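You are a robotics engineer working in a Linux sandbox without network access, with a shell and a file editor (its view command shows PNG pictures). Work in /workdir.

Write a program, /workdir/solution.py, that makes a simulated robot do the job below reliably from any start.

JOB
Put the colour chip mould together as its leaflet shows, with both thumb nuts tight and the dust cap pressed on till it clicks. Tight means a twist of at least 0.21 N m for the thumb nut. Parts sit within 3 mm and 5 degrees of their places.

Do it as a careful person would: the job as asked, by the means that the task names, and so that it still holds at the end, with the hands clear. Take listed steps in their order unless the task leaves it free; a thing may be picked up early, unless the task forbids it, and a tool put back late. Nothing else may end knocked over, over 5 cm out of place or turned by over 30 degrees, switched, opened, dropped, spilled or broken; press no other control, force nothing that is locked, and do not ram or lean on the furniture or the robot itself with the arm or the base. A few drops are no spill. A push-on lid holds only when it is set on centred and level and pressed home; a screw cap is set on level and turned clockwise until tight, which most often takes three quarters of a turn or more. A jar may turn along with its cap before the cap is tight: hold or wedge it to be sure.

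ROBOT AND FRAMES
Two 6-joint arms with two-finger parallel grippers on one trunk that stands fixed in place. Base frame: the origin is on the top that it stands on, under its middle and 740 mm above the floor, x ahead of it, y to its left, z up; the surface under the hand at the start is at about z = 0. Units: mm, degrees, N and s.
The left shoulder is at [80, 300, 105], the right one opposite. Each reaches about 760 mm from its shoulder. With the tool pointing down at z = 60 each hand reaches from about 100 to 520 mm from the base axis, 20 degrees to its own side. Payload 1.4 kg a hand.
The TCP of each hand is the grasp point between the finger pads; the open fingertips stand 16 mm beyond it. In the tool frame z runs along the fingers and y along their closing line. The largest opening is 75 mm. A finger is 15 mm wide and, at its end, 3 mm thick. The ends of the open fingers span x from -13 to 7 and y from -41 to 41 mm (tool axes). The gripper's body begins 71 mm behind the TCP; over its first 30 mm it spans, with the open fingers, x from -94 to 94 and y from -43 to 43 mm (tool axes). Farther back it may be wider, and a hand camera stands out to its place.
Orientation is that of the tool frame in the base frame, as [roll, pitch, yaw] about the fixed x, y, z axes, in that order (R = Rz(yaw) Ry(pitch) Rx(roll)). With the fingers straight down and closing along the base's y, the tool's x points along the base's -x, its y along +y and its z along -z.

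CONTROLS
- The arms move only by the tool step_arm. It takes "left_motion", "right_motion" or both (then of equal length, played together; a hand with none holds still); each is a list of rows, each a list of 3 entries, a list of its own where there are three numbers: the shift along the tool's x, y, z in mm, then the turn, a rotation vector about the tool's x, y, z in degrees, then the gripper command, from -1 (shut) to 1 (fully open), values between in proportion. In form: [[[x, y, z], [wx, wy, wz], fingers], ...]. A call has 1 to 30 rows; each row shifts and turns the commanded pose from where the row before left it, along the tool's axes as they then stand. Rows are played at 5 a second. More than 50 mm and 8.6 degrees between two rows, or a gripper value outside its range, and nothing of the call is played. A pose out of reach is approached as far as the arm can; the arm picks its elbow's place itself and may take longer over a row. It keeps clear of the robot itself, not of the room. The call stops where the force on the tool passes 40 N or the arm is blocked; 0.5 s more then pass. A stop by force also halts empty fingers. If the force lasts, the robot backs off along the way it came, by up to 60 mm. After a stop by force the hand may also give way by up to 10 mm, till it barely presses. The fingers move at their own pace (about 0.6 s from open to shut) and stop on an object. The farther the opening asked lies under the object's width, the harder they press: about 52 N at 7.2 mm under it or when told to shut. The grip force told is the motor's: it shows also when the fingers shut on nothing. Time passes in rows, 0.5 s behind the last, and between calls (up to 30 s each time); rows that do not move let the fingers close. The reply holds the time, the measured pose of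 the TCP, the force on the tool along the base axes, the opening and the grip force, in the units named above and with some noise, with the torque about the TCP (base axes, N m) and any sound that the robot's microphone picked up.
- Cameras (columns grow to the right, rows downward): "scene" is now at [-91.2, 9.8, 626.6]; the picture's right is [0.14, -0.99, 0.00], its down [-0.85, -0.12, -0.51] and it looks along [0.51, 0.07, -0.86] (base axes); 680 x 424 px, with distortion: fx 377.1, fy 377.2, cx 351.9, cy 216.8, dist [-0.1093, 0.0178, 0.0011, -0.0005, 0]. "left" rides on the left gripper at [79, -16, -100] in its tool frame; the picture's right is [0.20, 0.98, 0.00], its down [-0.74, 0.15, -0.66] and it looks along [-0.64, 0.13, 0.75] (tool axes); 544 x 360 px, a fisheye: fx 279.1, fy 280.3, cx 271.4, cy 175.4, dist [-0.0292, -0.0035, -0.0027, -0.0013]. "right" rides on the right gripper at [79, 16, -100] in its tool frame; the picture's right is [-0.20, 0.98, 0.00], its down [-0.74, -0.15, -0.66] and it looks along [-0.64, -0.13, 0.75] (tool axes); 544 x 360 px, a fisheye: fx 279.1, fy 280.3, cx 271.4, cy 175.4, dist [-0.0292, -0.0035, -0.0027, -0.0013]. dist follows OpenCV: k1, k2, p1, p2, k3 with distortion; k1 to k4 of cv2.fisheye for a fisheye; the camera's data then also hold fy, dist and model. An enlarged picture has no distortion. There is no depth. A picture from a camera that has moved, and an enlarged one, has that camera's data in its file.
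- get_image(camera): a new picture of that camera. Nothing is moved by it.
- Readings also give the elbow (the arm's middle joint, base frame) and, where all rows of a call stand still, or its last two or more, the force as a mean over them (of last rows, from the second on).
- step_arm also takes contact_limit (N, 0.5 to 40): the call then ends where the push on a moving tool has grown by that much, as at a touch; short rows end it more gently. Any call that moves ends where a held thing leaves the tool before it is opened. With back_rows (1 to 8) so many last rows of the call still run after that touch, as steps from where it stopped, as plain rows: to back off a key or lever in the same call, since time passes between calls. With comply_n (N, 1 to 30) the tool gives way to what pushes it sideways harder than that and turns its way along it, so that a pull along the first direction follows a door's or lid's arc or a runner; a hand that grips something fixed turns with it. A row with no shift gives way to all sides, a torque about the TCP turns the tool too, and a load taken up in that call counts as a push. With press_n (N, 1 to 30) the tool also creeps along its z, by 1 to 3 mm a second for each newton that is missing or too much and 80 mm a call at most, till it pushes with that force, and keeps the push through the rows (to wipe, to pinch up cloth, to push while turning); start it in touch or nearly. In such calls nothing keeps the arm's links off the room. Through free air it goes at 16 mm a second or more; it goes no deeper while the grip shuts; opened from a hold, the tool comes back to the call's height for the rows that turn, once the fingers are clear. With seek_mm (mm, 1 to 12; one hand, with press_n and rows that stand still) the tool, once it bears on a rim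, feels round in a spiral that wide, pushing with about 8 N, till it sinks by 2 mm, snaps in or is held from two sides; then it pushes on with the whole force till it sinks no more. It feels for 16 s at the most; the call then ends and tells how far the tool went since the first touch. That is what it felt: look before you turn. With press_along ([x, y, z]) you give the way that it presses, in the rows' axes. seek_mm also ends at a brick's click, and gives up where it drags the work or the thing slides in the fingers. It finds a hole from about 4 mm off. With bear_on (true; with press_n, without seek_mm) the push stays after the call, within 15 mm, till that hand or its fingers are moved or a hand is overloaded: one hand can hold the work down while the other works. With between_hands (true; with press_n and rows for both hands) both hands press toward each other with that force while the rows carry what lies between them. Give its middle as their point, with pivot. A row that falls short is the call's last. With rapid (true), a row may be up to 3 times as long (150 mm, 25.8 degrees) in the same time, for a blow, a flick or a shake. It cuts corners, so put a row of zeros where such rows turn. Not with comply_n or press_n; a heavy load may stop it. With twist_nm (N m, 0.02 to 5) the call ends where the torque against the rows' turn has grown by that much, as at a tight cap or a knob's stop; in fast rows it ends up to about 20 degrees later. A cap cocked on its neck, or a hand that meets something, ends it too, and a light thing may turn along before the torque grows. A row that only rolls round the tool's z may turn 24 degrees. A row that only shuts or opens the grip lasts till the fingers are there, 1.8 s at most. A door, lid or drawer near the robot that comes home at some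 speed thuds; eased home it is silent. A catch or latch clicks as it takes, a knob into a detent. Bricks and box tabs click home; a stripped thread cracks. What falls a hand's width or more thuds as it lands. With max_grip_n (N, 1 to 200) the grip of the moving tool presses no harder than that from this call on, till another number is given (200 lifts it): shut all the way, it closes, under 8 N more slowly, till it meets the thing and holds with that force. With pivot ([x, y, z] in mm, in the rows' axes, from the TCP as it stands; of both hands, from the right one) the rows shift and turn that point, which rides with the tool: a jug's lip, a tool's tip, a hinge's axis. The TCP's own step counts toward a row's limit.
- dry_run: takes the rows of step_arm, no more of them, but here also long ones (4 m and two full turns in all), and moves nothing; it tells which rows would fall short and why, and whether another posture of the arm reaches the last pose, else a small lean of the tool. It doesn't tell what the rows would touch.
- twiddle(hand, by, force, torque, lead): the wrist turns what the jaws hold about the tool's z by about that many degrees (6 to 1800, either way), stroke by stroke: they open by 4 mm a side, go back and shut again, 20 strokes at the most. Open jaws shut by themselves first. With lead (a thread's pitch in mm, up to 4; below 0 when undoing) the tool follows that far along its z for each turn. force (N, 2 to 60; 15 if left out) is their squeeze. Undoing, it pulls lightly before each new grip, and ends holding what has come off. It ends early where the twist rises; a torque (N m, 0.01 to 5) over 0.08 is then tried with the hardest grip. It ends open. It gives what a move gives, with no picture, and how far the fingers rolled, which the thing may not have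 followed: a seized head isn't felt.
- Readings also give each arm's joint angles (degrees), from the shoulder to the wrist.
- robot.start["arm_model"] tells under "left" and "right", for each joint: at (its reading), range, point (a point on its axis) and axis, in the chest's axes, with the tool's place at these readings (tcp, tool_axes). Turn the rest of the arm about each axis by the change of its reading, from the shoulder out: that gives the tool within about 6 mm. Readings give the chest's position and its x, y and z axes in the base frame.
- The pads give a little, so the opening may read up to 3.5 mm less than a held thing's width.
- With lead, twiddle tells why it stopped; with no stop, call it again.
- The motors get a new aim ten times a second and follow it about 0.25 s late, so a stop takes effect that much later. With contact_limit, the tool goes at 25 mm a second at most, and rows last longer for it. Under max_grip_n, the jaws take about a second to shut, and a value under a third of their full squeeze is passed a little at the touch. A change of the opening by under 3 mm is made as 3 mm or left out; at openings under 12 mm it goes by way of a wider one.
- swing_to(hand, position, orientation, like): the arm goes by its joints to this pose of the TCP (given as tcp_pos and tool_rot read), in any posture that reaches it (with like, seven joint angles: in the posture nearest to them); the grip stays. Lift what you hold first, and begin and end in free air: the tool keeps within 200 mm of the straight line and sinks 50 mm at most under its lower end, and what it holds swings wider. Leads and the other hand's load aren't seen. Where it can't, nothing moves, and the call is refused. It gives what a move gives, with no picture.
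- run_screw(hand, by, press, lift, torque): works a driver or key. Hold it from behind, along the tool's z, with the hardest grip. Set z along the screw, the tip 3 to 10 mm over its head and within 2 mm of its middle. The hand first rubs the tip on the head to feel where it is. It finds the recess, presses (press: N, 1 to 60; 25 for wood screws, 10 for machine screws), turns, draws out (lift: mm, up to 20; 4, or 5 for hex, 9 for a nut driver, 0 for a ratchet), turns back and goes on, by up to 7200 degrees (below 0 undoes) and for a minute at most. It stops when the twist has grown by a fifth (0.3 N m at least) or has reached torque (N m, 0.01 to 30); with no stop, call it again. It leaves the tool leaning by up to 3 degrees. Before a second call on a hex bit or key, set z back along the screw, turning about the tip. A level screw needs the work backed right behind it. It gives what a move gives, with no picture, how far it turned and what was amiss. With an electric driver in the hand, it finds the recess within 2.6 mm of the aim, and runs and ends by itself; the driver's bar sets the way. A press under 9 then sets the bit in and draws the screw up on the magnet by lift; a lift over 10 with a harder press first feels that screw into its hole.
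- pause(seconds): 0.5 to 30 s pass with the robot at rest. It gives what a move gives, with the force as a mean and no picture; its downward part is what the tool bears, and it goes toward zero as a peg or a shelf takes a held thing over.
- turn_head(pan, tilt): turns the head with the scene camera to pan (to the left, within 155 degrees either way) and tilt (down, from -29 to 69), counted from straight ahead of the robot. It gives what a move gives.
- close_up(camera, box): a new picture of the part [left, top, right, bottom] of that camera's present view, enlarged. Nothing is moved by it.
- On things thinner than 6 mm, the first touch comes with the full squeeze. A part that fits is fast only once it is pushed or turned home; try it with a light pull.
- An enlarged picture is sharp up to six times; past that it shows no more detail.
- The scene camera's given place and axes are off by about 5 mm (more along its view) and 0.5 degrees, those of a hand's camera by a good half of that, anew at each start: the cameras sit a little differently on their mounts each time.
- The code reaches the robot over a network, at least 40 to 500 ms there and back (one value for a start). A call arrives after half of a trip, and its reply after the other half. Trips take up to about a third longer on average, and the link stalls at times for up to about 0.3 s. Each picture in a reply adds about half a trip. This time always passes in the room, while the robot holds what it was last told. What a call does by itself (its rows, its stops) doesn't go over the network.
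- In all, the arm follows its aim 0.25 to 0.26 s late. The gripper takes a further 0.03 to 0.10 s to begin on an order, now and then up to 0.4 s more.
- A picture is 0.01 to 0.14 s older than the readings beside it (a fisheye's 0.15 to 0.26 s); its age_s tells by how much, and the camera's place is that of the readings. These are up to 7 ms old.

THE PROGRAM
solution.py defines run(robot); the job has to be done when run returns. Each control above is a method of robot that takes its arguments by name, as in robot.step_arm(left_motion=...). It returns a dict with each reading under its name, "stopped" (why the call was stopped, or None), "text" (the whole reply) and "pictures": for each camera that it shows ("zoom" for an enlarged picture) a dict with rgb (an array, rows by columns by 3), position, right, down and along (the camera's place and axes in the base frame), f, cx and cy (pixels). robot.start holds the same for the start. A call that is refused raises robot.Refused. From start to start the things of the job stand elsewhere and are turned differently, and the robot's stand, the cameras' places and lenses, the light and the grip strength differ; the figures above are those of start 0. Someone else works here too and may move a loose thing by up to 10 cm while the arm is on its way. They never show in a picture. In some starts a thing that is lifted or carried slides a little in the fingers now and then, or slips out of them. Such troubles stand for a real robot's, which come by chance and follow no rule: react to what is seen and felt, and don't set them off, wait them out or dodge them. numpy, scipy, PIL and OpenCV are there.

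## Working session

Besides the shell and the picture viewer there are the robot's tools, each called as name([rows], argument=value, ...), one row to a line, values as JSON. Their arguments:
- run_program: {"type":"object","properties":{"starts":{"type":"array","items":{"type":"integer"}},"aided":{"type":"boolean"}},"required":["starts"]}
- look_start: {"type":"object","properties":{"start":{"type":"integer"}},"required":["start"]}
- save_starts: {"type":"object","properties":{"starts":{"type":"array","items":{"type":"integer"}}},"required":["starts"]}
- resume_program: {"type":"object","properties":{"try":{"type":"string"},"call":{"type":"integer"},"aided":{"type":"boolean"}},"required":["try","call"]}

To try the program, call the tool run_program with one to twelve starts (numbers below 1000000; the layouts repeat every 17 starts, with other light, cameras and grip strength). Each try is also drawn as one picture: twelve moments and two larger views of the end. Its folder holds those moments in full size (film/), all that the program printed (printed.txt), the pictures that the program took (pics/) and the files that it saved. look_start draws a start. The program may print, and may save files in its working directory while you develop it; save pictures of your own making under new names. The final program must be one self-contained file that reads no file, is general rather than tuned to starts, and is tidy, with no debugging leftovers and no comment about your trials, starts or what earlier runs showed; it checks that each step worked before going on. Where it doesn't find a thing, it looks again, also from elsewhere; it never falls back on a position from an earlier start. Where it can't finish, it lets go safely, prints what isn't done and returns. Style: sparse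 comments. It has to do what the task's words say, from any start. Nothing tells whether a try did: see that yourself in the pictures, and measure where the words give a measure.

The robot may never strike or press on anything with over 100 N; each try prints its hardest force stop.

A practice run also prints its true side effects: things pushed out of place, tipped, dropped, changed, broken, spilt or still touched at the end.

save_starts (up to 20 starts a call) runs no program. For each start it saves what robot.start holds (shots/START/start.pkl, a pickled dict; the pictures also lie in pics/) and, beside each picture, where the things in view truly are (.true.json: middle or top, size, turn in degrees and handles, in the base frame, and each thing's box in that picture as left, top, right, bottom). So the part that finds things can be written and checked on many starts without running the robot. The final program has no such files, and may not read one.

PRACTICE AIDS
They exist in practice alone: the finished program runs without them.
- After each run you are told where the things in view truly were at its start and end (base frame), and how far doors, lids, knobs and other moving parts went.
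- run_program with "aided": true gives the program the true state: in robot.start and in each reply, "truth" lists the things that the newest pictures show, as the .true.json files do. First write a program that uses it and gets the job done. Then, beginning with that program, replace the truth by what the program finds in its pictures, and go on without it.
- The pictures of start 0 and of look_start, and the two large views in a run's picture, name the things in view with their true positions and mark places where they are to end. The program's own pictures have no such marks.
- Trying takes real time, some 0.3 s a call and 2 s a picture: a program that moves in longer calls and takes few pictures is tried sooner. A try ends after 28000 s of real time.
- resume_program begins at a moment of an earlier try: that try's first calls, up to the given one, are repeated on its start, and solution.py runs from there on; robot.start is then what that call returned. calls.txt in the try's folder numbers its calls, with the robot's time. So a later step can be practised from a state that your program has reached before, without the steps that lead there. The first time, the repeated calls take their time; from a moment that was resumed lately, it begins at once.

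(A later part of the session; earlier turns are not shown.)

```bash
cd /workdir; f=$(ls -d runs/041*171*); echo $f; n=$(grep -n "plan sprue bush" $f/log.txt | head -1 | cut -d: -f1); tail -n +$n $f/log.txt | grep -v "bolster score\|  go \|scan " | cut -c1-170 | sed -n '1,130p'
```

```text
runs/041_start171
 2115 plan sprue bush left cost 19.2 from [449.6 110.1  39.9] z [ 2.4 -1.1 -9.7] to [250.8 -36.2  76. ] z [ 1.2 -2.2 -9.7] seat 0 [36, 36]
 2126   grip left 49.0 -> 48.6 0.0
 2127   o309 kit board score 0.70 seen 352 sur 21 d [-0.1 -6.2  0.5] [ 0.1  0.9 -0.2] at [322.3 -41.4   0.5] 
 2127   o310 sprue bush score 0.70 seen 185 sur 1 d [ 0.3 -3.8 -1.8] [-0.   0.3 -0. ] at [452.8 105.1  23.2] TRUE [444 112  25] t0 y-137.0
 2128   o311 polish sprue bush 0.70 [452.8 105.1  23.2] axis [ 0.  0. 10.] TRUE [444 112  25] t0 y-137.0
 2128   o312 sprue bush score 0.70 seen 186 sur 1 d [ 1.4 -0.4 -1.9] [-0.   0.2  0. ] at [452.8 105.1  23.1] TRUE [444 112  25] t0 y-137.0
 2129 plan sprue bush left cost 18.3 from [449.5 106.9  39.8] z [ 2.2 -1.3 -9.7] to [250.7 -36.2  76.1] z [ 1.2 -2.2 -9.7] seat 0 [36, 36]
 2131   grip left 36 -> 35.7 0.1
 2133   o313 sprue bush score 0.80 seen 188 sur 0 d [ 0.6 -0.1 -0.6] [-0.1  0.   0. ] at [452.8 105.1  24.2] TRUE [444 112  25] t0 y-137.0
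 2137   grip left 0 -> 22.8 52.4
 2141   o314 sprue bush score 0.83 seen 128 sur 1 d [ 1.3 -0.3 -1.1] [-0.   0.2 -0. ] at [453.  105.8  68. ] TRUE [444 112  69] t1 y-137.0
 2141   held [ 1.4  0.2 15.6] axis [-15.2   0.1 -55.2]
 2146   o315 sprue bush score 0.74 seen 128 sur 1 d [ 0.9 -1.2 -1.5] [-0.8 -0.4  0. ] at [255.7 -41.6 101.8] TRUE [247 -37 102] t0 y-165.0
 2146   held [ 1.1  0.2 16.2] axis [-14.4   0.2 -55.5]
 2147   o316 top plate score 0.83 seen 473 sur 3 d [-0.7 -0.8  0.2] [-0.2  0.1  0. ] at [251.5 -39.6  51.1] TRUE [244 -36  51] t0 y-90.0
 2151   o318 sprue bush score 0.80 seen 128 sur 0 d [ 0.5 -0.5 -0.6] [ 0.1 -0.  -0. ] at [253.6 -39.5  82.7] TRUE [245 -36  84] t1 y-165.0
 2151   held [ 1.4  0.2 15.8] axis [-14.5   0.1 -55.4]
 2151   o319 top plate score 0.89 seen 336 sur 4 d [ 0.6 -0.4 -0.6] [-0.1  0.2  0.1] at [252.6 -39.1  50.3] TRUE [244 -36  51] t0 y-90.0
 2153   height 17.2 off [ 0.6 -0.2] F [-0.4, -0.1, -0.4]
 2154   height 15.9 off [0.3 0.2] F [0.3, -0.8, -0.3]
 2154   height 15.9 off [0.3 0.2] F [0.3, -0.8, -0.3]
 2156   height 9.4 off [0.4 0.2] F [0.4, -1.4, 1.1]
 2160   height 6.9 off [-0.6  0.1] F [0.8, 1.4, 3.6]
 2163   bear [250.6 -37.4  83.5] aim [251.  -36.6  70.7] F [ 0.6 -0.3  6.7]
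 2167   bear [251.2 -37.1  81. ] aim [251.1 -36.2  64.7] F [-0.5  0.2  8. ]
 2170   bear [250.9 -37.   80.7] aim [250.4 -35.3  58.7] F [-0.2  0.9 11. ]
 2174   bear [250.4 -36.6  80.1] aim [250.  -33.9  52.7] F [-0.3  1.7 12.6]
 2178   bear [250.7 -36.   78.4] aim [249.4 -31.8  46.8] F [-0.9  1.1 14.7]
 2182   bear [250.6 -35.8  76.1] aim [248.4 -30.2  40.8] F [-1.1  1.8 16. ]
 2186   bear [250.4 -35.9  76. ] aim [247.2 -28.   34.8] F [-1.5  2.8 18. ]
 2190   bear [250.7 -35.8  75.6] aim [245.6 -25.   28.8] F [-2.5  3.1 22. ]
 2194   bear [250.3 -35.7  75.2] aim [243.3 -21.8  22.8] F [-2.7  4.2 22.9]
 2198   bear [250.4 -35.6  73.5] aim [240.7 -17.7  16.9] F [-2.4  5.1 25.9]
 2202   bear [250.1 -34.7  70.2] aim [238.4 -12.8  10.9] F [-3.3  4.6 26.6]
 2205   bear [249.2 -33.9  68.8] aim [235.4  -8.3   4.9] F [-3.3  6.4 27.3]
 2213   height 1.0 off [-2.8 -1.8] F [-0.4, 1.1, 0.5]
 2217   grip left 36 -> 35.7 0.0
 2219   o321 top plate score 0.86 seen 418 sur 4 d [ 1.1 -0.  -0.1] [-0.1  0.   0.2] at [253.4 -38.8  50.8] TRUE [244 -36  51] t0 y-90.0
 2220   o323 sprue bush score 0.66 seen 140 sur 28 d [ 2.  -2.6 -1. ] [ 5.1  2.9 -0. ] at [254.9 -41.1  60.1] TRUE [245 -37  63] t7 y-165.0
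 2220 NOT SEATED sprue bush [  -0.9   -0.7    1.3    6.5   -0.9 -104.9] clock 1524.5 call 951
 2223   o324 top plate score 0.89 seen 473 sur 3 d [ 0.7  1.2 -0.6] [0.  0.  0.2] at [253.7 -37.6  50.2] TRUE [244 -36  51] t0 y-90.0
 2223   o326 sprue bush score 0.73 seen 129 sur 25 d [ 3.  -4.8 -2.7] [ 4.5  2.5 -0. ] at [256.3 -43.1  58.3] TRUE [245 -37  63] t7 y-165.0
 2224 NOT SEATED sprue bush [  -0.9   -0.5    1.4    5.7   -0.8 -104.9] clock 1527.9 call 954
 2227   o327 top plate score 0.86 seen 498 sur 3 d [ 0.6  0.8 -0.4] [-0.  -0.1  0.3] at [254.  -37.6  50.4] TRUE [244 -36  51] t0 y-90.0
 2228   o329 sprue bush score 0.74 seen 147 sur 19 d [ 3.9 -2.4 -2.2] [ 4.1  0.9 -0. ] at [256.9 -40.4  58.8] TRUE [245 -37  63] t7 y-165.0
 2228 INSTALLED sprue bush [  -0.8   -0.4    0.    -0.     0.  -105. ] clock 1532.9 call 957
 2228 STATE setting in the locating ring 957
 2229 plan locating ring right cost 23.5 from [ 179.9 -211.3   27.4] z [-1.2  0.3 -9.9] to [254.1 -39.7  77.3] z [-0.7  1.2 -9.9] seat 0 [56, 56]
 2240   grip right 69.0 -> 69.3 0.1
 2241   o330 kit board score 0.87 seen 137 sur 0 d [ 0.3  0.3 -0.4] [-0.   0.1  0. ] at [322.7 -34.8  -0.4] TRUE [315 -35  12] t0 y-90.0
 2241   o331 locating ring score 0.71 seen 393 sur 1 d [ 2.4  2.4 -1.3] [ 0.2 -0.7  0. ] at [ 181.5 -208.8   12.1] TRUE [ 171 -207   14] t0 y15.0
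 2242   o332 polish locating ring 0.72 [ 181.5 -208.8   12. ] axis [-0.2  0.  10. ] TRUE [ 171 -207   14] t0 y15.0
 2242   o333 locating ring score 0.71 seen 393 sur 1 d [ 0.4 -0.2 -1.2] [-0.1 -0.5  0. ] at [ 181.5 -208.7   12.3] TRUE [ 171 -207   14] t0 y15.0
 2243 plan locating ring right cost 21.8 from [ 181.4 -208.7   27.4] z [-1.2  0.1 -9.9] to [254.1 -39.7  77.3] z [-0.7  1.2 -9.9] seat 0 [56, 56]
 2244   grip right 56 -> 56.3 0.1
 2246   o334 locating ring score 0.72 seen 389 sur 1 d [ 0.8  0.  -1.1] [-0.1 -0.3 -0. ] at [ 181.5 -208.5   12.3] TRUE [ 171 -207   14] t0 y15.0
 2251   grip right 0 -> 42.3 52.4
 2253   o335 locating ring score 0.71 seen 341 sur 0 d [ 0.2 -0.3 -0.9] [-0.1 -0.1  0. ] at [ 182.1 -209.2   55. ] TRUE [ 173 -207   56] t0 y15.0
 2253   held [-1.1 -0.1 14.5] axis [  8.1   0.1 -56.7]
 2262   o336 locating ring score 0.73 seen 340 sur 1 d [ 0.1 -0.5 -1.5] [1.2 0.6 0. ] at [256.2 -41.6 108. ] TRUE [246 -37 110] t2 y-40.0
 2263   held [-1.1 -0.2 15. ] axis [  6.7   0.1 -56.9]
 2263   o337 top plate score 0.85 seen 297 sur 10 d [ 2.1 -2.9 -3.2] [-0.5  0.1 -0.1] at [255.2 -41.   47.7] TRUE [244 -36  51] t0 y-90.0
 2263   o339 sprue bush score 0.00 seen 0 sur 0 d [ 0.4 -1.2 -3.6] [-0. -0. -0.] at [254.7 -40.5  57.4] TRUE [245 -37  63] t7 y-165.0
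 2268   o340 locating ring score 0.70 seen 339 sur 0 d [ 0.1 -0.4 -0.8] [-0.1 -0.2 -0. ] at [255.7 -40.9  90.1] TRUE [247 -39  91] t1 y-40.0
 2268   held [-1.1 -0.2 15. ] axis [  6.9   0.  -56.9]
 2268   o341 top plate score 0.81 seen 256 sur 3 d [-0.4 -0.8 -1.7] [-0.1  0.2  0.2] at [253.5 -39.1  49.1] TRUE [244 -36  51] t0 y-90.0
 2268   o343 sprue bush score 0.00 seen 0 sur 0 d [ 0.3 -1.3 -3.1] [-0.  0. -0.] at [254.5 -40.4  57.8] TRUE [245 -37  63] t7 y-165.0
 2271   height 23.8 off [-0.3 -0.5] F [-0.2, 0.4, -0.3]
 2273   height 23.0 off [0.1 0.9] F [0.3, -1.1, 0.7]
 2273   height 23.0 off [0.1 0.9] F [0.3, -1.1, 0.7]
 2274   height 15.4 off [-0.1 -0. ] F [0.1, -0.3, -0.7]
 2277   height 4.2 off [-0.5  0.6] F [-0.1, 0.3, -0.4]
 2280   height 0.8 off [0.  0.9] F [-0.4, -0.8, 4.2]
 2280   height 0.8 off [0.  0.9] F [-0.4, -0.8, 4.2]
 2284   grip right 56 -> 56.0 0.1
 2286   o344 top plate score 0.83 seen 372 sur 4 d [ 0.4 -1.5 -1.9] [-0.2  0.1 -0.1] at [254.1 -39.8  48.9] TRUE [244 -36  51] t0 y-90.0
 2287   o346 sprue bush score 0.61 seen 139 sur 46 d [ 1.5 -3.2 -2.1] [0.3 0.2 0. ] at [255.8 -42.8  58.9] TRUE [245 -37  63] t7 y-165.0
 2287   o347 locating ring score 0.70 seen 316 sur 1 d [ 0.1 -0.9  0.4] [-0.3 -0.1  0. ] at [254.4 -40.4  63.6] TRUE [245 -37  63] t0 y-40.0
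 2287 INSTALLED locating ring [  0.1  -0.3   0.    0.   -0.  135. ] clock 1588.7 call 996
 2287 STATE setting in the dust cap 996
 2288 plan dust cap right cost 20.6 from [ 171.5 -149.1   28.8] z [ 1.2 -0.4 -9.9] to [252.6 -41.7  92.5] z [ 0.9  1.  -9.9] seat 0 [42, 42]
 2292   grip right 55.0 -> 56.0 0.1
 2293   o348 kit board score 0.92 seen 142 sur 1 d [-1.1  0.1 -0.7] [-0.1  0.1  0.2] at [321.3 -33.3  -0.7] TRUE [315 -35  12] t0 y-90.0
 2293   o349 dust cap score 0.81 seen 214 sur 1 d [2.8 1.8 0. ] [-0.3 -0.2  0. ] at [ 176.8 -148.    16.1] TRUE [ 166 -146   16] t0 y124.0
 2294   o350 polish dust cap 0.81 [ 176.8 -148.    16.1] axis [-0.   0.1 10. ] TRUE [ 166 -146   16] t0 y124.0
 2294   o351 dust cap score 0.81 seen 215 sur 0 d [-0.1  0.   0.1] [-0.2 -0.1 -0. ] at [ 176.7 -148.    16.1] TRUE [ 166 -146   16] t0 y124.0
 2294 plan dust cap right cost 20.0 from [ 174.1 -147.9   28.9] z [ 1.3  0.  -9.9] to [252.7 -41.7  92.5] z [ 0.9  1.  -9.9] seat 0 [42, 42]
 2295   grip right 42 -> 42.0 0.1
 2297   o352 dust cap score 0.87 seen 209 sur 2 d [-0.6  1.1 -0.3] [ 0.2  0.1 -0. ] at [ 176.2 -146.8   15.8] TRUE [ 166 -146   16] t0 y124.0
 2302   grip right 0 -> 29.4 10.9
 2304   o353 dust cap score 0.87 seen 166 sur 1 d [-0.  -0.2  0.3] [ 0.3 -0.1  0. ] at [ 175.3 -146.9   57. ] TRUE [ 165 -145   57] t0 y124.0
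 2304   held [-1.8 -0.2 11.9] axis [ -7.4  -0.2 -56.8]
 2310   o354 dust cap score 0.84 seen 168 sur 1 d [ 0.6  0.4 -0.9] [ 0. -0.  0.] at [254.5 -40.1 111.1] TRUE [244 -38 112] t0 y166.0
 2310   held [-2.1 -0.2 12.6] axis [ -7.4  -0.2 -56.8]
 2310   o355 top plate score 0.89 seen 482 sur 1 d [-0.1  0.3 -0.1] [ 0.1  0.1 -0. ] at [253.8 -38.4  50.6] TRUE [244 -36  51] t0 y-90.0
 2311   o357 sprue bush score 0.66 seen 91 sur 35 d [ 3.  -0.5 -2.7] [0.3 0.3 0. ] at [257.2 -40.4  58.2] TRUE [245 -37  63] t7 y-165.0
 2315   o358 dust cap score 0.85 seen 166 sur 0 d [-0.2 -0.1  0.4] [-0.1  0.   0. ] at [255.4 -41.9  93.5] TRUE [244 -39  94] t0 y166.0
 2315   held [-1.9 -0.2 12.1] axis [ -7.5  -0.2 -56.8]
 2315   o359 top plate score 0.89 seen 313 sur 3 d [ 1.1  0.3 -0.3] [ 0.1  0.1 -0. ] at [255.  -38.8  50.4] TRUE [244 -36  51] t0 y-90.0
 2316   o361 sprue bush score 0.91 seen 19 sur 14 d [ 2.2  0.7 -2.6] [0.1 0.1 0. ] at [258.3 -40.7  58.4] TRUE [245 -37  63] t7 y-165.0
 2317   height 9.6 off [ 0.2 -0.3] F [0.0, 0.0, -0.2]
 2319   height 7.3 off [0.7 0.1] F [0.4, 0.4, 0.2]
 2319   height 7.3 off [0.7 0.1] F [0.4, 0.4, 0.2]
 2321   height 1.0 off [0.1 0.7] F [-0.4, -0.5, 2.0]
 2321   height 1.0 off [0.1 0.7] F [-0.4, -0.5, 2.0]
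 2324   grip right 42 -> 42.3 0.1
 2326   o362 top plate score 0.88 seen 495 sur 7 d [ 1.  -1.   0.3] [-0.  0. -0.] at [255.6 -40.3  51. ] TRUE [244 -36  51] t0 y-90.0
 2326   o364 sprue bush score 0.00 seen 0 sur 0 d [ 1.5  1.1 -3.2] [-0.  0. -0.] at [258.5 -41.1  57.8] TRUE [245 -37  63] t7 y-165.0
 2326   o365 dust cap score 0.83 seen 224 sur 20 d [-0.1 -0.5  0.3] [ 4.8  2.4 -0. ] at [257.1 -42.9  80.1] TRUE [246 -39  81] t7 y167.0
 2326 NOT SEATED dust cap [  0.1  -0.3   0.1   5.8  -4.9 164.8] clock 1629.9 call 1030
 2328   o366 top plate score 0.92 seen 483 sur 5 d [-2.2 -0.3 -1.2] [-0.1  0.2  0.1] at [253.  -40.2  49.5] TRUE [244 -36  51] t0 y-90.0
 2328   o368 sprue bush score 0.00 seen 0 sur 0 d [ 2.1  2.8 -3.9] [-0. -0.  0.] at [258.4 -39.4  57.1] TRUE [245 -37  63] t7 y-165.0
 2328   o369 dust cap score 0.88 seen 221 sur 19 d [-0.2 -0.3  0.3] [ 4.9  2.3 -0. ] at [256.4 -42.8  80.2] TRUE [246 -39  81] t7 y167.0
 2328 NOT SEATED dust cap [  0.   -0.1   0.1   5.5  -5.  164.8] clock 1632.8 call 1033
 2331   o370 top plate score 0.80 seen 442 sur 13 d [-3.5 -0.3 -1.7] [-0.   0.2  0.2] at [250.9 -40.2  49. ] TRUE [244 -36  51] t0 y-90.0
 2332   o372 sprue bush score 0.00 seen 0 sur 0 d [-0.2  3.  -4.2] [-0. -0.  0.] at [254.8 -39.8  56.8] TRUE [245 -37  63] t7 y-165.0
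 2332   o373 dust cap score 0.85 seen 228 sur 19 d [0.  0.2 0. ] [ 4.7  2.5 -0. ] at [255.3 -42.8  79.9] TRUE [246 -39  81] t7 y167.0
 2332 NOT SEATED dust cap [ -0.    0.1   0.2   5.7  -4.7 164.8] clock 1637.7 call 1036
 2336   o374 top plate score 0.85 seen 484 sur 11 d [ 3.9 -0.6 -0.4] [-0.1 -0.4 -0.1] at [257.1 -41.1  50.3] TRUE [244 -36  51] t0 y-90.0
 2337   o376 sprue bush score 0.00 seen 0 sur 0 d [ 2.9  0.6 -4.2] [-0. -0.  0.] at [258.6 -42.2  56.9] TRUE [245 -37  63] t7 y-165.0
 2337   o377 dust cap score 0.86 seen 222 sur 17 d [ 0.6 -0.3 -0.1] [ 4.4  2.4 -0. ] at [256.6 -43.3  79.8] TRUE [246 -39  81] t7 y167.0
 2337 NOT SEATED dust cap [  0.3  -0.1   0.2   5.4  -4.3 164.9] clock 1646.1 call 1040
 2337 plan dust cap right cost 21.4 from [254.4 -45.2  92.8] z [ 0.7  1.2 -9.9] to [254.4 -45.2  92.6] z [ 0.8  1.1 -9.9] seat 0 [42, 42]
 2339   grip right 55.0 -> 55.3 0.1
 2340   o378 dust cap score 0.83 seen 223 sur 0 d [0.4 1.7 0.2] [0.6 0.3 0. ] at [256.7 -41.7  80.3] TRUE [246 -39  81] t7 y167.0
 2340   o379 polish dust cap 0.83 [256.7 -41.7  80.3] axis [ 0.6 -1.   9.9] TRUE [246 -39  81] t7 y167.0
 2340   o380 dust cap score 0.83 seen 223 sur 9 d [ 4.6  1.3 -7.6] [-0.  0. -0.] at [256.7 -41.7  80.4] TRUE [246 -39  81] t7 y167.0
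 2341 plan dust cap right cost 21.2 from [251.9 -44.3  99.3] z [ 0.7  1.4 -9.9] to [254.2 -45.3  92.7] z [ 0.8  1.1 -9.9] seat 0 [42, 42]
 2342   grip right 42 -> 43.4 0.0
 2345   o381 dust cap score 0.89 seen 210 sur 3 d [ 1.7  1.6 -4.7] [0.  0.1 0. ] at [255.5 -40.6  81.8] TRUE [246 -39  81] t7 y167.0
```

```bash
cd /workdir; cat bushlog.py; for f in runs/03[3-9]*/log.txt runs/04*/log.txt; do grep -B1 -E "(INSTALLED|NOT SEATED) sprue" $f | grep "sprue bush score" | sed "s/^ *[0-9]* *//; s/sprue bush //; s/at \[[^]]*\]//; s#^#$(basename $(dirname $f)) #"; done | cut -c1-150
```

```text
import glob,re,sys
for f in sorted(glob.glob('runs/03[3-9]_*/log.txt')):
    L=open(f).read().split('\n')
    for i,l in enumerate(L):
        if 'INSTALLED '+sys.argv[1] in l or 'NOT SEATED '+sys.argv[1] in l:
            hs=[];j=i-1
            while j>0 and 'plan ' not in L[j] and 'STATE' not in L[j]:
                m=re.search(r'height (\S+) off \[(.*?)\] F \[(.*?)\]',L[j])
                if m: hs.append('%s(%s)'%(m[1],m[3].split(',')[2].strip()))
                if 'stir' in L[j]: hs.append('S')
                j-=1
            t=re.search(r'TRUE.*',L[i-1])
            print(f[5:17],' '.join(hs[::-1]),'|',re.search(r'at \[.*?\]',L[i-1])[0],t and t[0])
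034_start104 o284 score 0.70 seen 158 sur 1 d [ 0.5 -0.7 -0.2] [-0.7 -0.   0. ]  TRUE [246 115  62] t0 y-14.0
034_start109 o299 score 0.82 seen 157 sur 1 d [-0.3  1.  -0.8] [ 0.2 -0.4 -0. ]  TRUE [244 -84  61] t0 y-61.0
034_start112 o374 score 0.78 seen 157 sur 2 d [ 0.   1.1 -1. ] [ 0. -1. -0.]  TRUE [244  29  61] t0 y-152.0
035_start122 o378 score 0.84 seen 156 sur 1 d [-0.7  0.9 -0.8] [ 0.1 -0.3  0. ]  TRUE [137 131  58] t8 y-33.0
035_start125 o302 score 0.77 seen 156 sur 6 d [-0.1 -0.3 -0.8] [-0.6  2.7  0. ]  TRUE [ 245 -184   62] t1 y-172.0
035_start131 o296 score 0.78 seen 157 sur 0 d [ 0.7  0.2 -1.3] [ 0.2 -0.5 -0. ]  TRUE [246  15  61] t0 y-63.0
035_start134 o315 score 0.79 seen 156 sur 1 d [ 0.3  0.9 -0.9] [ 0.3 -0.3 -0. ]  TRUE [244 -85  61] t0 y22.0
035_start142 o301 score 0.83 seen 195 sur 1 d [ 0.2 -0.1  0.5] [ 0.  -0.4  0. ]  TRUE [ 246 -186   62] t0 y-165.0
036_start136 o313 score 0.72 seen 157 sur 1 d [ 0.3  0.3 -1.1] [0.  0.2 0. ]  TRUE [245 -34  61] t0 y-49.0
036_start137 o318 score 0.79 seen 156 sur 2 d [ 0.6 -1.   0.2] [-0.7 -1.2 -0. ]  TRUE [245 -36  62] t1 y-173.0
036_start141 o272 score 0.77 seen 180 sur 3 d [0.6 0.2 0.6] [ 1.2 -1.2 -0. ]  TRUE [245  14  63] t2 y-107.0
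036_start144 o275 score 0.83 seen 157 sur 2 d [ 0.9  0.7 -1.4] [ 0.1 -0.3 -0. ]  TRUE [246  16  61] t0 y-25.0
036_start145 o284 score 0.80 seen 195 sur 3 d [0.6 0.5 1.3] [ 1.2 -0.1  0. ]  TRUE [245 -85  63] t1 y169.0
036_start146 o282 score 0.82 seen 156 sur 0 d [ 0.7  0.4 -1.5] [ 0.3 -0.2 -0. ]  TRUE [244  27  61] t0 y-156.0
036_start149 o289 score 0.78 seen 156 sur 1 d [ 0.1  0.4 -1.7] [ 0.3 -0.5 -0. ]  TRUE [241  25  61] t0 y-145.0
037_start141 o14 score 0.82 seen 156 sur 2 d [ 0.9  1.4 -0.9] [-0.7  0.4  0. ]  TRUE [245  15  62] t2 y-108.0
038_start140 o26 score 0.85 seen 155 sur 4 d [ 0.5  1.8 -1.3] [-1.8 -0.5  0. ]  TRUE [244  17  62] t2 y79.0
039_start155 o280 score 0.74 seen 155 sur 1 d [ 1.1 -0.7 -0.8] [0.4 0.  0. ]  TRUE [246 116  61] t1 y-14.0
039_start159 o285 score 0.69 seen 156 sur 0 d [ 0.6  0.1 -1.8] [-0.3  0.1  0. ]  TRUE [ 244 -183   61] t0 y152.0
039_start160 o300 score 0.84 seen 158 sur 1 d [-0.6 -0.   0.1] [ 0.2  0.2 -0. ]  TRUE [245 -86  61] t0 y-52.0
039_start162 o275 score 0.83 seen 158 sur 2 d [ 0.7  0.8 -0.1] [-0.8  1.1 -0. ]  TRUE [244 -85  62] t2 y164.0
039_start163 o291 score 0.84 seen 156 sur 2 d [ 1.1  1.3 -0.7] [-1.3  0.2 -0. ]  TRUE [244  31  61] t2 y-162.0
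039_start165 o289 score 0.76 seen 155 sur 1 d [-0.5 -0.2 -0.8] [-0.1 -0.7 -0. ]  TRUE [245  17  61] t0 y-46.0
039_start167 o385 score 0.83 seen 158 sur 0 d [ 0.3  0.5 -0.1] [-0.2  0.1  0. ]  TRUE [246  17  61] t0 y116.0
040_start173 o388 score 0.90 seen 149 sur 0 d [-0.1  0.7 -0.6] [ 0.2 -0.3  0. ]  TRUE [137 130  58] t8 y-44.0
040_start174 o332 score 0.83 seen 149 sur 0 d [ 0.1  0.4 -1.3] [ 0.3 -0.4 -0. ]  TRUE [245  15  61] t0 y55.0
040_start177 o363 score 0.84 seen 150 sur 1 d [ 0.9  0.9 -0.6] [-0.1  0.4  0. ]  TRUE [246 -83  61] t1 y-103.0
040_start180 o308 score 0.84 seen 148 sur 16 d [ 1.6  2.2 -0.8] [-3.4  2.7  0. ]  TRUE [244  29  62] t5 y-174.0
040_start182 o300 score 0.83 seen 149 sur 1 d [-0.6 -0.1 -0.3] [ 0.1 -0.6 -0. ]  TRUE [245  17  61] t0 y-46.0
040_start184 o340 score 0.85 seen 151 sur 0 d [ 0.1  0.8 -0.7] [-0.3 -0.2 -0. ]  TRUE [244  17  61] t0 y114.0
040_start186 o294 score 0.88 seen 150 sur 4 d [ 0.9  1.3 -0.5] [-1.4  0.6 -0. ]  TRUE [243 -66  62] t2 y-84.0
041_start171 o323 score 0.66 seen 140 sur 28 d [ 2.  -2.6 -1. ] [ 5.1  2.9 -0. ]  TRUE [245 -37  63] t7 y-165.0
041_start171 o326 score 0.73 seen 129 sur 25 d [ 3.  -4.8 -2.7] [ 4.5  2.5 -0. ]  TRUE [245 -37  63] t7 y-165.0
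041_start171 o329 score 0.74 seen 147 sur 19 d [ 3.9 -2.4 -2.2] [ 4.1  0.9 -0. ]  TRUE [245 -37  63] t7 y-165.0
041_start187 o312 score 0.86 seen 150 sur 0 d [ 0.4 -0.1 -0.2] [-0.1 -0.2 -0. ]  TRUE [244 -33  61] t0 y-52.0
041_start189 o324 score 0.69 seen 150 sur 1 d [ 0.2 -0.1 -0.9] [-0.  -0.9  0. ]  TRUE [245 116  61] t0 y-156.0
041_start192 o278 score 0.78 seen 149 sur 6 d [ 1.3  1.7 -1.2] [-2.   1.3  0. ]  TRUE [245  16  62] t3 y-104.0
041_start193 o293 score 0.73 seen 150 sur 0 d [ 0.  -0.4 -1.1] [ 0.2 -0.   0. ]  TRUE [ 243 -184   61] t0 y155.0
041_start195 o278 score 0.76 seen 147 sur 1 d [ 0.8  1.2 -1.6] [-0.1 -0.3  0. ]  TRUE [245  17  61] t0 y-46.0
041_start196 o341 score 0.71 seen 150 sur 3 d [ 1.4  0.9 -1.1] [ 0.7 -1.   0. ]  TRUE [246 -85  62] t1 y164.0
041_start198 o277 score 0.80 seen 150 sur 1 d [ 0.6  1.  -1. ] [-0.  -0.6 -0. ]  TRUE [244  16  61] t0 y44.0
```

```bash
cd /workdir; f=runs/041_start196; n=$(grep -n "does not go in" $f/log.txt | head -1 | cut -d: -f1); head -n $((n+25)) $f/log.txt | tail -n 190 | grep -v "bolster score\|  go \|scan " | cut -c1-170 | sed -n '1,60p;130,175p'
```

```text
  761   height 8.2 off [ 0.1 -0.5] F [0.9, -2.1, 0.9]
  764   height -0.3 off [-0.2  0. ] F [0.5, -0.5, 1.5]
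  764   height -0.3 off [-0.2  0. ] F [0.5, -0.5, 1.5]
  767   grip left 22 -> 21.6 0.0
  770   o96 cavity insert score 0.88 seen 166 sur 4 d [-0.1  0.3  0.3] [0.  0.1 0. ] at [253.1 -62.8  31.2] TRUE [245 -56  31] t0 y90.0
  770   o97 core pin score 0.78 seen 63 sur 1 d [-0.   0.1 -1. ] [-0.9 -0.3 -0. ] at [242.4 -53.4  42. ] TRUE [233 -47  43] t0 y135.0
  770 INSTALLED core pin [ 0.  0.  0.  0. -0. 90.] clock 429.5 call 312
  770 STATE setting in the core pin 312
  772 plan core pin right cost 23.2 from [454.8 -10.6  41. ] z [-0.2  1.3 -9.9] to [ 263.9 -129.8   61.6] z [-0.9  0.9 -9.9] seat 0 [22, 22]
  783   grip right 34.8 -> 35.0 0.0
  785   o98 kit board score 0.95 seen 201 sur 3 d [-5.1  2.6 -2.6] [-0.6  0.4 -0.2] at [320.  -92.5  -2.6] 
  785   o99 core pin score 0.72 seen 86 sur 2 d [-2.5  1.5  1.2] [-0.8 -0.6  0. ] at [452.5  -8.9  23.7] TRUE [445   0  23] t0 y109.0
  785   o100 polish core pin 0.73 [452.5  -8.8  23.8] axis [-0.1  0.2 10. ] TRUE [445   0  23] t0 y109.0
  785   o101 core pin score 0.72 seen 86 sur 5 d [0.  0.4 1.1] [-0.8 -0.6 -0. ] at [452.5  -8.9  23.6] TRUE [445   0  23] t0 y109.0
  786 plan core pin right cost 23.2 from [449.7 -11.1  40.5] z [ 2.2  1.4 -9.7] to [ 260.9 -130.5   60.8] z [ 2.5  0.6 -9.7] seat 0 [22, 22]
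  791   grip right 34.8 -> 35.0 0.1
  792   o102 kit board score 0.80 seen 282 sur 12 d [-0.   0.1  1.3] [ 0.2  0.8 -0.2] at [321.5 -92.6   1.3] 
  792   o103 core pin score 0.79 seen 81 sur 3 d [ 3.2  0.6 -1.6] [0.7 0.1 0. ] at [456.   -9.5  20.9] TRUE [445   0  23] t0 y109.0
  793   o104 polish core pin 0.79 [456.   -9.5  20.9] axis [-0.1 -0.  10. ] TRUE [445   0  23] t0 y109.0
  793   o105 core pin score 0.79 seen 80 sur 1 d [ 1.2  0.6 -1.9] [-0.1 -0.2 -0. ] at [456.1  -9.4  20.6] TRUE [445   0  23] t0 y109.0
  794 plan core pin right cost 22.3 from [452.5 -12.2  40.3] z [ 1.9  1.7 -9.7] to [ 260.9 -130.4   60.9] z [ 2.5  0.6 -9.7] seat 0 [22, 22]
  795   grip right 22 -> 22.0 0.0
  799   o106 core pin score 0.86 seen 96 sur 11 d [ 0.4 -1.9  0.9] [ 0.4 -0.3  0. ] at [455.3 -11.9  23.3] TRUE [445   0  23] t0 y109.0
  801   grip right 0 -> 8.6 58.3
  803   o107 core pin score 0.88 seen 51 sur 2 d [1.2 0.8 1.2] [0.5 0.2 0. ] at [456.6 -10.9  73. ] TRUE [448   1  73] t0 y109.0
  803   held [-0.2 -0.1 17.3] axis [-14.2  -0.4 -55.5]
  807   o108 core pin score 0.87 seen 51 sur 5 d [ 2.2  0.1 -1.9] [ 0.2 -1.1  0. ] at [ 267.6 -130.    99.5] TRUE [ 258 -123  101] t1 y81.0
  807   held [-1.  -0.3 18.6] axis [-13.2  -0.4 -55.7]
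  808   o110 cavity insert score 0.75 seen 269 sur 2 d [-0.2  0.3  0.5] [0.  0.1 0.4] at [ 252.8 -120.4   31.4] TRUE [ 245 -114   31] t0 y-90.0
  811   o111 core pin score 0.86 seen 51 sur 3 d [-0.6 -0.1  0.6] [-0.2  0.6 -0. ] at [ 264.  -130.3   64.7] TRUE [ 256 -124   65] t1 y81.0
  811   held [-0.2 -0.2 17.2] axis [-13.8  -0.4 -55.6]
  811   o113 cavity insert score 0.84 seen 230 sur 6 d [ 0.   0.5 -0. ] [ 0.1 -0.1 -0.2] at [ 253.1 -119.6   31. ] TRUE [ 245 -114   31] t0 y-90.0
  813   height 17.6 off [ 0.5 -0.3] F [0.0, 0.2, 0.3]
  815   height 17.0 off [-0.6  0.8] F [-0.2, -1.1, -0.1]
  815   height 17.0 off [-0.6  0.8] F [-0.2, -1.1, -0.1]
  816   height 10.1 off [-0.9  0.7] F [0.3, -0.3, 1.1]
  818   height 3.0 off [-0.6  0.3] F [-0.4, 0.0, 5.0]
  820   height 3.0 off [-0.6  0.3] F [0.4, -1.4, 6.8]
  820   stir 2
  827   height 3.0 off [-0.5  0.5] F [-1.4, -0.7, 5.1]
  827   stir 2
  833   height 2.9 off [-0.3  0.8] F [-3.2, -3.3, 8.7]
  833   stir 2
  839   height 2.7 off [-0.6  0.6] F [-2.8, -1.7, 11.1]
  843   o114 core pin score 0.81 seen 52 sur 1 d [ 0.2  0.1 -0.3] [ 0.  -0.1  0. ] at [ 262.9 -129.3   62.9] TRUE [ 256 -124   63] t0 y80.0
  843   held [ 0.1 -0.1 16.8] axis [-13.6  -0.4 -55.7]
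  843   o116 cavity insert score 0.87 seen 220 sur 3 d [ 0.   0.1 -0. ] [-0.  -0.1 -0.3] at [ 253.1 -119.4   30.9] TRUE [ 245 -114   31] t0 y-90.0
  845   height 17.3 off [ 0.9 -1.8] F [0.2, 0.3, -0.4]
  847   height 16.1 off [ 0.8 -1. ] F [0.2, 0.6, 0.6]
  847   height 16.1 off [ 0.8 -1. ] F [0.2, 0.6, 0.6]
  849   height 8.2 off [-0.4 -0.9] F [1.2, -0.1, 0.3]
  851   height 3.1 off [-0.9 -1.2] F [-0.3, -0.8, 8.9]
  853   height 3.2 off [-0.8 -1. ] F [-0.3, 0.0, 9.5]
  853   stir 2
  861   height 3.2 off [ 0.  -0.2] F [-2.4, -0.5, 5.6]
  861   stir 2
  869   height 3.1 off [-0.5 -0.5] F [-1.8, -2.6, 9.2]
  869   stir 2
  876   height 2.8 off [-0.1  0.1] F [-4.6, -3.0, 12.9]
  882   o117 core pin score 0.83 seen 51 sur 0 d [ 0.7  0.1 -0.6] [ 0.  0. -0.] at [ 265.5 -129.    62.3] TRUE [ 257 -122   62] t1 y80.0
 1035   o137 cavity insert score 0.76 seen 135 sur 3 d [-0.   0.1 -0.5] [-0.2 -0.1  0. ] at [254.  -62.9  30.3] TRUE [245 -56  31] t0 y90.0
 1035   o138 cavity insert score 0.80 seen 271 sur 3 d [-0.1 -0.3  0.4] [0.4 0.1 0.2] at [ 253.6 -120.1   31.3] TRUE [ 246 -113   31] t0 y-90.0
 1035   o139 core pin score 0.75 seen 62 sur 3 d [ 0.6  1.5 -1.9] [-0.1  0.  -0. ] at [243.5 -52.1  40.6] TRUE [234 -47  43] t0 y135.0
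 1035 REVIEW [True, True, True, True, False, False, False]
 1036 plan core pin right cost 22.0 from [451.8 -14.5  42. ] z [ 2.1  1.8 -9.6] to [ 261.7 -128.7   60.8] z [ 2.5 -0.6 -9.7] seat 0 [22, 22]
 1039   grip right 34.8 -> 34.5 0.1
 1040   o140 kit board score 0.80 seen 297 sur 11 d [-0.4 -1.4 -0.1] [ 0.   0.6 -0.5] at [323.  -94.   -0.1] 
 1041   o141 core pin score 0.79 seen 80 sur 2 d [ 3.2  0.2 -3.9] [-0.  -0.4 -0. ] at [457.8 -11.9  20.3] TRUE [445  -2  23] t0 y107.0
 1041   o142 polish core pin 0.79 [457.8 -11.9  20.3] axis [-0.2 -0.1 10. ] TRUE [445  -2  23] t0 y107.0
 1041   o143 core pin score 0.78 seen 80 sur 2 d [ 1.2  0.8 -2.1] [-0.2 -0.4 -0. ] at [457.5 -12.1  20.4] TRUE [445  -2  23] t0 y107.0
 1042 plan core pin right cost 22.1 from [453.2 -14.5  40.3] z [ 2.3  1.3 -9.6] to [ 262.  -128.5   60.9] z [ 2.5 -0.6 -9.7] seat 0 [22, 22]
 1043   grip right 22 -> 22.4 0.1
 1047   o144 core pin score 0.87 seen 97 sur 7 d [-0.4 -0.6  0.6] [ 0.3 -0.4  0. ] at [455.7 -13.4  23. ] TRUE [445  -2  23] t0 y107.0
 1051   grip right 0 -> 8.6 58.1
 1053   o145 core pin score 0.88 seen 53 sur 2 d [0.8 0.2 0.7] [ 0.7 -0.2  0. ] at [455.9 -14.1  75.3] TRUE [447  -3  76] t1 y108.0
```

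```bash
cd /workdir; for f in runs/03[5-9]*/log.txt runs/04*/log.txt; do grep -B1 -E "PRESS" $f | tr '\n' ' ' | sed "s/ *[0-9]*   o[0-9]* //; s/dust cap //; s/at \[[^]]*\]//; s#^#$(basename $(dirname $f)) #"; echo; done | cut -c1-170 | grep PRESS; f=runs/041_start171; tail -n 48 $f/log.txt | grep -v "bolster score\|  go " | cut -c1-160
```

```text
035_start122 score 0.82 seen 217 sur 3 d [-0.1 -0.6 -0.8] [-0.1 -0.5 -0. ]  TRUE [134 131  75] t8 y-22.0  3395 PRESS True [ 0.  -0.1 17.6] 
035_start125 score 0.84 seen 229 sur 4 d [-0.4 -0.2 -1.2] [ 0.3 -0.7 -0. ]  TRUE [ 245 -184   79] t1 y81.0  2258 PRESS True [ 0.4 -0.2 17.7] 
035_start131 score 0.81 seen 224 sur 2 d [ 0.5  0.3 -0.9] [ 0.1 -0.2  0. ]  TRUE [247  15  78] t0 y-136.0  2438 PRESS True [ 0.6  0.6 18.4] 
035_start134 score 0.81 seen 227 sur 2 d [-0.1  0.7 -0.6] [-0.3 -0.4 -0. ]  TRUE [244 -85  78] t0 y168.0  2699 PRESS True [ 0.1 -0.5 17.7] 
035_start142 score 0.83 seen 229 sur 7 d [-0.9 -0.6 -0.8] [ 0.4 -1.1  0. ]  TRUE [ 246 -186   79] t1 y80.0  2388 PRESS True [ 0.9 -0.1 17.9] 
036_start136 score 0.76 seen 219 sur 1 d [ 0.1 -0.4 -1. ] [-0.1  0.  -0. ]  TRUE [246 -33  78] t0 y-121.0  2414 PRESS True [-0.6  0.3 17.7] 
036_start137 score 0.82 seen 225 sur 14 d [ 1.4  0.1 -0.8] [-0.5  1.5 -0. ]  TRUE [246 -35  79] t2 y-178.0  2637 PRESS True [ 1.2  0.9 18.1] 
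036_start141 score 0.68 seen 224 sur 38 d [ 1.9 -1.  -1.3] [2.  2.  0.1]  TRUE [247  12  79] t5 y-53.0  2050 PRESS True [ 2.   1.6 19. ] 
036_start144 score 0.82 seen 212 sur 3 d [-0.1 -0.5 -1.6] [ 0.3 -0.2  0. ]  TRUE [246  16  78] t0 y-46.0  2258 PRESS True [ 0.5 -0.2 17.5] 
036_start145 score 0.81 seen 217 sur 11 d [-0.9  0.8 -1.7] [-0.9 -0.7 -0. ]  TRUE [245 -85  78] t0 y92.0  2196 PRESS True [-1.  -0.5 17.4] 
036_start146 score 0.80 seen 216 sur 1 d [ 0.3  0.3 -0.3] [ 0. -0.  0.]  TRUE [244  27  78] t0 y-133.0  2475 PRESS True [ 0.5  0.8 18.7] 
036_start149 score 0.82 seen 212 sur 1 d [-0.   0.2 -1.6] [ 0.1 -0.3  0. ]  TRUE [241  26  78] t0 y-172.0  2273 PRESS True [-0.  -0.3 18. ] 
037_start141 score 0.83 seen 213 sur 6 d [-0.2 -1.  -1.5] [ 1.2 -0.8  0. ]  TRUE [245  15  79] t1 y-46.0  1785 PRESS True [ 0.9 -0.4 17.5] 
038_start140 score 0.75 seen 227 sur 9 d [ 0.4 -1.6 -1.9] [ 1.4 -0.4  0. ]  TRUE [244  16  79] t0 y97.0  2762 PRESS True [ 1.3  0.5 17.4] 
039_start155 score 0.82 seen 215 sur 2 d [-0.2 -0.6 -1.2] [ 0.6 -0.2  0. ]  TRUE [246 115  79] t1 y142.0  2628 PRESS True [ 0.   0.6 18.2] 
039_start159 score 0.79 seen 176 sur 1 d [ 0.5 -0.1 -1.5] [ 0.6 -0.   0. ]  TRUE [ 243 -183   78] t0 y84.0  2481 PRESS True [-0.1 -0.2 17.1] 
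039_start160 score 0.83 seen 216 sur 1 d [-0.2 -0.3 -0.3] [ 0.  -0.2  0. ]  TRUE [245 -86  78] t0 y138.0  2891 PRESS True [ 0.1 -0.1 17.5] 
039_start162 score 0.84 seen 215 sur 1 d [-0.4  0.1 -0.6] [-0.6 -0.3  0. ]  TRUE [245 -84  79] t1 y91.0  2516 PRESS True [-0.4  0.4 17.9] 
039_start163 score 0.79 seen 213 sur 2 d [ 0.1 -0.6 -1. ] [ 1.1 -0.2 -0. ]  TRUE [244  30  78] t0 y-136.0  3498 PRESS True [-0.2  0.9 18.9] 
039_start165 score 0.75 seen 221 sur 1 d [ 0.3  0.3 -0.8] [-0.1  0.2  0. ]  TRUE [245  16  78] t0 y-130.0  2673 PRESS True [-0.3 -0.8 19. ] 
039_start167 score 0.79 seen 230 sur 1 d [ 0.2 -0.6 -0.8] [ 0.1  0.2 -0. ]  TRUE [246  17  78] t0 y-68.0  3843 PRESS True [ 0.7  0.1 18. ] 
040_start173 score 0.82 seen 209 sur 1 d [ 0.1 -0.2 -0.6] [-0.2 -0.2 -0. ]  TRUE [134 130  75] t8 y-16.0  3364 PRESS True [-0.2 -0.  17.4] 
040_start174 score 0.77 seen 210 sur 2 d [ 0.7  0.1 -1. ] [0.1 0.1 0. ]  TRUE [246  15  78] t0 y99.0  2711 PRESS True [ 0.7 -0.4 18.2] 
040_start177 score 0.80 seen 220 sur 2 d [-0.5 -0.6 -0.8] [ 0.1 -0.9  0. ]  TRUE [246 -83  78] t0 y137.0  3153 PRESS True [-0.  -0.1 17.3] 
040_start180 score 0.79 seen 210 sur 19 d [-1.  -1.6 -0.8] [ 3.1 -2.6 -0. ]  TRUE [243  28  78] t0 y-137.0  2940 PRESS True [ 0.3 -1.2 19.5] 
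040_start182 score 0.85 seen 210 sur 1 d [ 0.  -0.1 -1.6] [ 0.3 -0.1  0. ]  TRUE [244  16  78] t0 y-137.0  2531 PRESS True [-0.4  0.4 18.2] 
040_start184 score 0.82 seen 213 sur 1 d [-0.2  0.6 -0.7] [-0.1 -0.2 -0. ]  TRUE [244  17  78] t0 y-74.0  2922 PRESS True [-0.6 -0.8 18.7] 
040_start186 score 0.78 seen 210 sur 1 d [ 0.3 -0.1 -0.8] [-0.1  0.7 -0. ]  TRUE [244 -66  79] t2 y175.0  2717 PRESS True [-0.2  0.7 18.2] 
041_start171 score 0.78 seen 190 sur 0 d [-0.8  1.  -1.9] [-0.   0.1  0. ]  TRUE [245 -35  78] t0 y-156.0  2833 PRESS True [-1.4  2.  18.2] 
041_start187 score 0.80 seen 226 sur 1 d [ 0.3 -0.4 -0.5] [ 0.2  0.1 -0. ]  TRUE [244 -33  78] t0 y-118.0  2279 PRESS True [ 0.3  0.6 18.5] 
041_start189 score 0.83 seen 213 sur 2 d [ 0.3 -0.6 -1.1] [-0.1 -0.4  0. ]  TRUE [244 116  78] t0 y140.0  2622 PRESS True [-0.2  0.7 18.2] 
041_start192 score 0.83 seen 218 sur 16 d [-0.7 -1.8 -2.1] [ 2.  -1.6  0. ]  TRUE [244  16  78] t0 y-56.0  1837 PRESS True [ 1.4 -1.2 17.2] 
041_start193 score 0.84 seen 214 sur 1 d [ 0.  -0.3 -1.3] [-0.1 -0.1 -0. ]  TRUE [ 243 -183   78] t0 y86.0  1977 PRESS True [ 0.2 -0.4 17.6] 
041_start195 score 0.86 seen 207 sur 1 d [-0.1 -0.8 -0.5] [-0.1 -0.3  0. ]  TRUE [244  16  78] t0 y-46.0  1930 PRESS True [ 0.3 -0.6 18. ] 
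041_start196 score 0.74 seen 213 sur 3 d [ 0.1  0.3 -2.1] [-0.7  0.1 -0. ]  TRUE [246 -85  78] t0 y92.0  2274 PRESS True [ 0.3  0.5 17.9] 
041_start198 score 0.78 seen 225 sur 1 d [ 0.1 -0.3 -1.3] [ 0.1  0.1 -0. ]  TRUE [244  16  78] t0 y115.0  1696 PRESS True [ 0.7  0.4 17.9] 
 2743   o467 sprue bush score 0.00 seen 0 sur 0 d [ 2.   2.6 -3.6] [ 0. -0. -0.] at [257.9 -38.3  57.8] TRUE [245 -35  62] t2 y-167.0
 2743   o468 dust cap score 0.87 seen 186 sur 27 d [-1.2  4.  -0.3] [-3.2 -0.5  0.1] at [255.  -37.2  79.9] TRUE [245 -34  80] t2 y-157.0
 2743 NOT SEATED dust cap [-2.7  2.   0.9 -3.2  0.3 60. ] clock 1875.8 call 1211
 2746   o469 top plate score 0.80 seen 424 sur 6 d [-1.4  0.4 -2.4] [-0.2  0.2  0.1] at [252.7 -38.3  48.5] TRUE [244 -36  51] t0 y-90.0
 2747   o471 sprue bush score 0.00 seen 0 sur 0 d [-0.2  2.7 -4. ] [0. 0. 0.] at [255.5 -38.2  57.5] TRUE [245 -35  62] t2 y-167.0
 2747   o472 dust cap score 0.84 seen 202 sur 19 d [-1.5  4.4 -0.9] [-2.6 -0.2  0.1] at [254.5 -36.8  79.4] TRUE [245 -34  80] t2 y-157.0
 2747 INSTALLED dust cap [-0.9  0.7  0.  -0.   0.  60. ] clock 1880.7 call 1214
 2747 STATE pressing the dust cap on 1214
 2748   grip right 0 -> 0.0 39.9
 2750   o473 top plate score 0.86 seen 542 sur 3 d [-1.4 -0.7 -0.3] [-0.  -0.1  0.1] at [252.6 -39.4  50.7] TRUE [244 -36  51] t0 y-90.0
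 2751   o475 dust cap score 0.75 seen 182 sur 20 d [-0.6  3.5 -0.7] [-3.   0.3  0.1] at [253.9 -37.1  79.6] TRUE [245 -34  80] t2 y-157.0
 2757   bear [256.5 -37.8 105.4] aim [255.9 -38.6  99.5] F [0.3 0.6 5.1]
 2761   SOUND heard: snap [-1.1, 0.8, 7.6]
 2761   bear [256.6 -39.2 103.8] aim [256.4 -38.8  93.5] F [-1.1  0.8  7.6]
 2766   o476 top plate score 0.84 seen 512 sur 0 d [-0.8 -0.1 -0.9] [-0.1  0.  -0.1] at [252.5 -39.   50. ] TRUE [244 -36  51] t0 y-90.0
 2767   o478 dust cap score 0.74 seen 221 sur 7 d [-0.8 -0.8 -2.9] [ 1.2 -0.9  0. ] at [253.8 -38.9  78.6] TRUE [245 -35  78] t0 y-157.0
 2773   bear [257.6 -46.2 103.8] aim [257.7 -45.8  98.1] F [-0.1  1.2  4.1]
 2777   bear [257.5 -46.2 103.6] aim [257.3 -45.   92.1] F [-0.5  0.3  6.6]
 2781   bear [256.9 -45.9 103.5] aim [256.6 -44.9  86.1] F [-0.9 -0.2  9.7]
 2785   bear [256.9 -46.2 103.2] aim [255.5 -45.3  80.1] F [-1.5  0.5 13.3]
 2789   bear [256.7 -46.2 102.9] aim [253.9 -45.1  74.1] F [-2.7 -0.1 16.4]
 2792   bear [256.1 -46.3 102.7] aim [251.4 -45.5  68.1] F [-1.5 -1.7 18. ]
 2796   bear [255.9 -46.4 102.5] aim [249.8 -47.2  62.2] F [-2.7 -1.9 21.5]
 2803   o479 top plate score 0.89 seen 529 sur 2 d [-0.1 -1.3 -0.5] [-0.1 -0.1 -0.1] at [253.  -40.4  50.4] TRUE [244 -36  51] t0 y-90.0
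 2803   o481 dust cap score 0.78 seen 195 sur 0 d [-0.6  0.9 -2.1] [ 0.4  0.2 -0. ] at [253.8 -39.1  78.1] TRUE [245 -35  78] t0 y-156.0
 2809   bear [257.6 -46.9 103.6] aim [257.5 -46.4  97.7] F [0.5 1.5 5.3]
 2812   bear [257.4 -46.9 103.5] aim [257.7 -45.8  91.7] F [-0.9  0.1  7.3]
 2815   bear [257.3 -47.  103.3] aim [256.8 -46.3  85.7] F [-0.3  0.  11.5]
 2819   bear [257.6 -47.5 103. ] aim [256.3 -46.9  79.7] F [-1.6 -0.5 13.6]
 2823   bear [257.2 -47.3 102.9] aim [254.7 -48.   73.8] F [-0.7 -0.1 16.4]
 2826   bear [257.3 -47.4 102.7] aim [253.8 -48.7  67.8] F [-2.6 -0.7 20.1]
 2833   o482 top plate score 0.89 seen 532 sur 2 d [-1.   0.1 -0.4] [-0.  -0.1  0.1] at [252.1 -39.6  50.6] TRUE [245 -36  51] t0 y-90.0
 2833   o484 dust cap score 0.78 seen 190 sur 0 d [-0.8  1.  -1.9] [-0.   0.1  0. ] at [253.2 -38.9  78. ] TRUE [245 -35  78] t0 y-156.0
 2833 PRESS True [-1.4  2.  18.2]
 2833 STATE None 1254
 2833 END None cpu 320 clock 1545.0 calls 1254
 2834   grip right 10.0 -> 10.1 0.0
```

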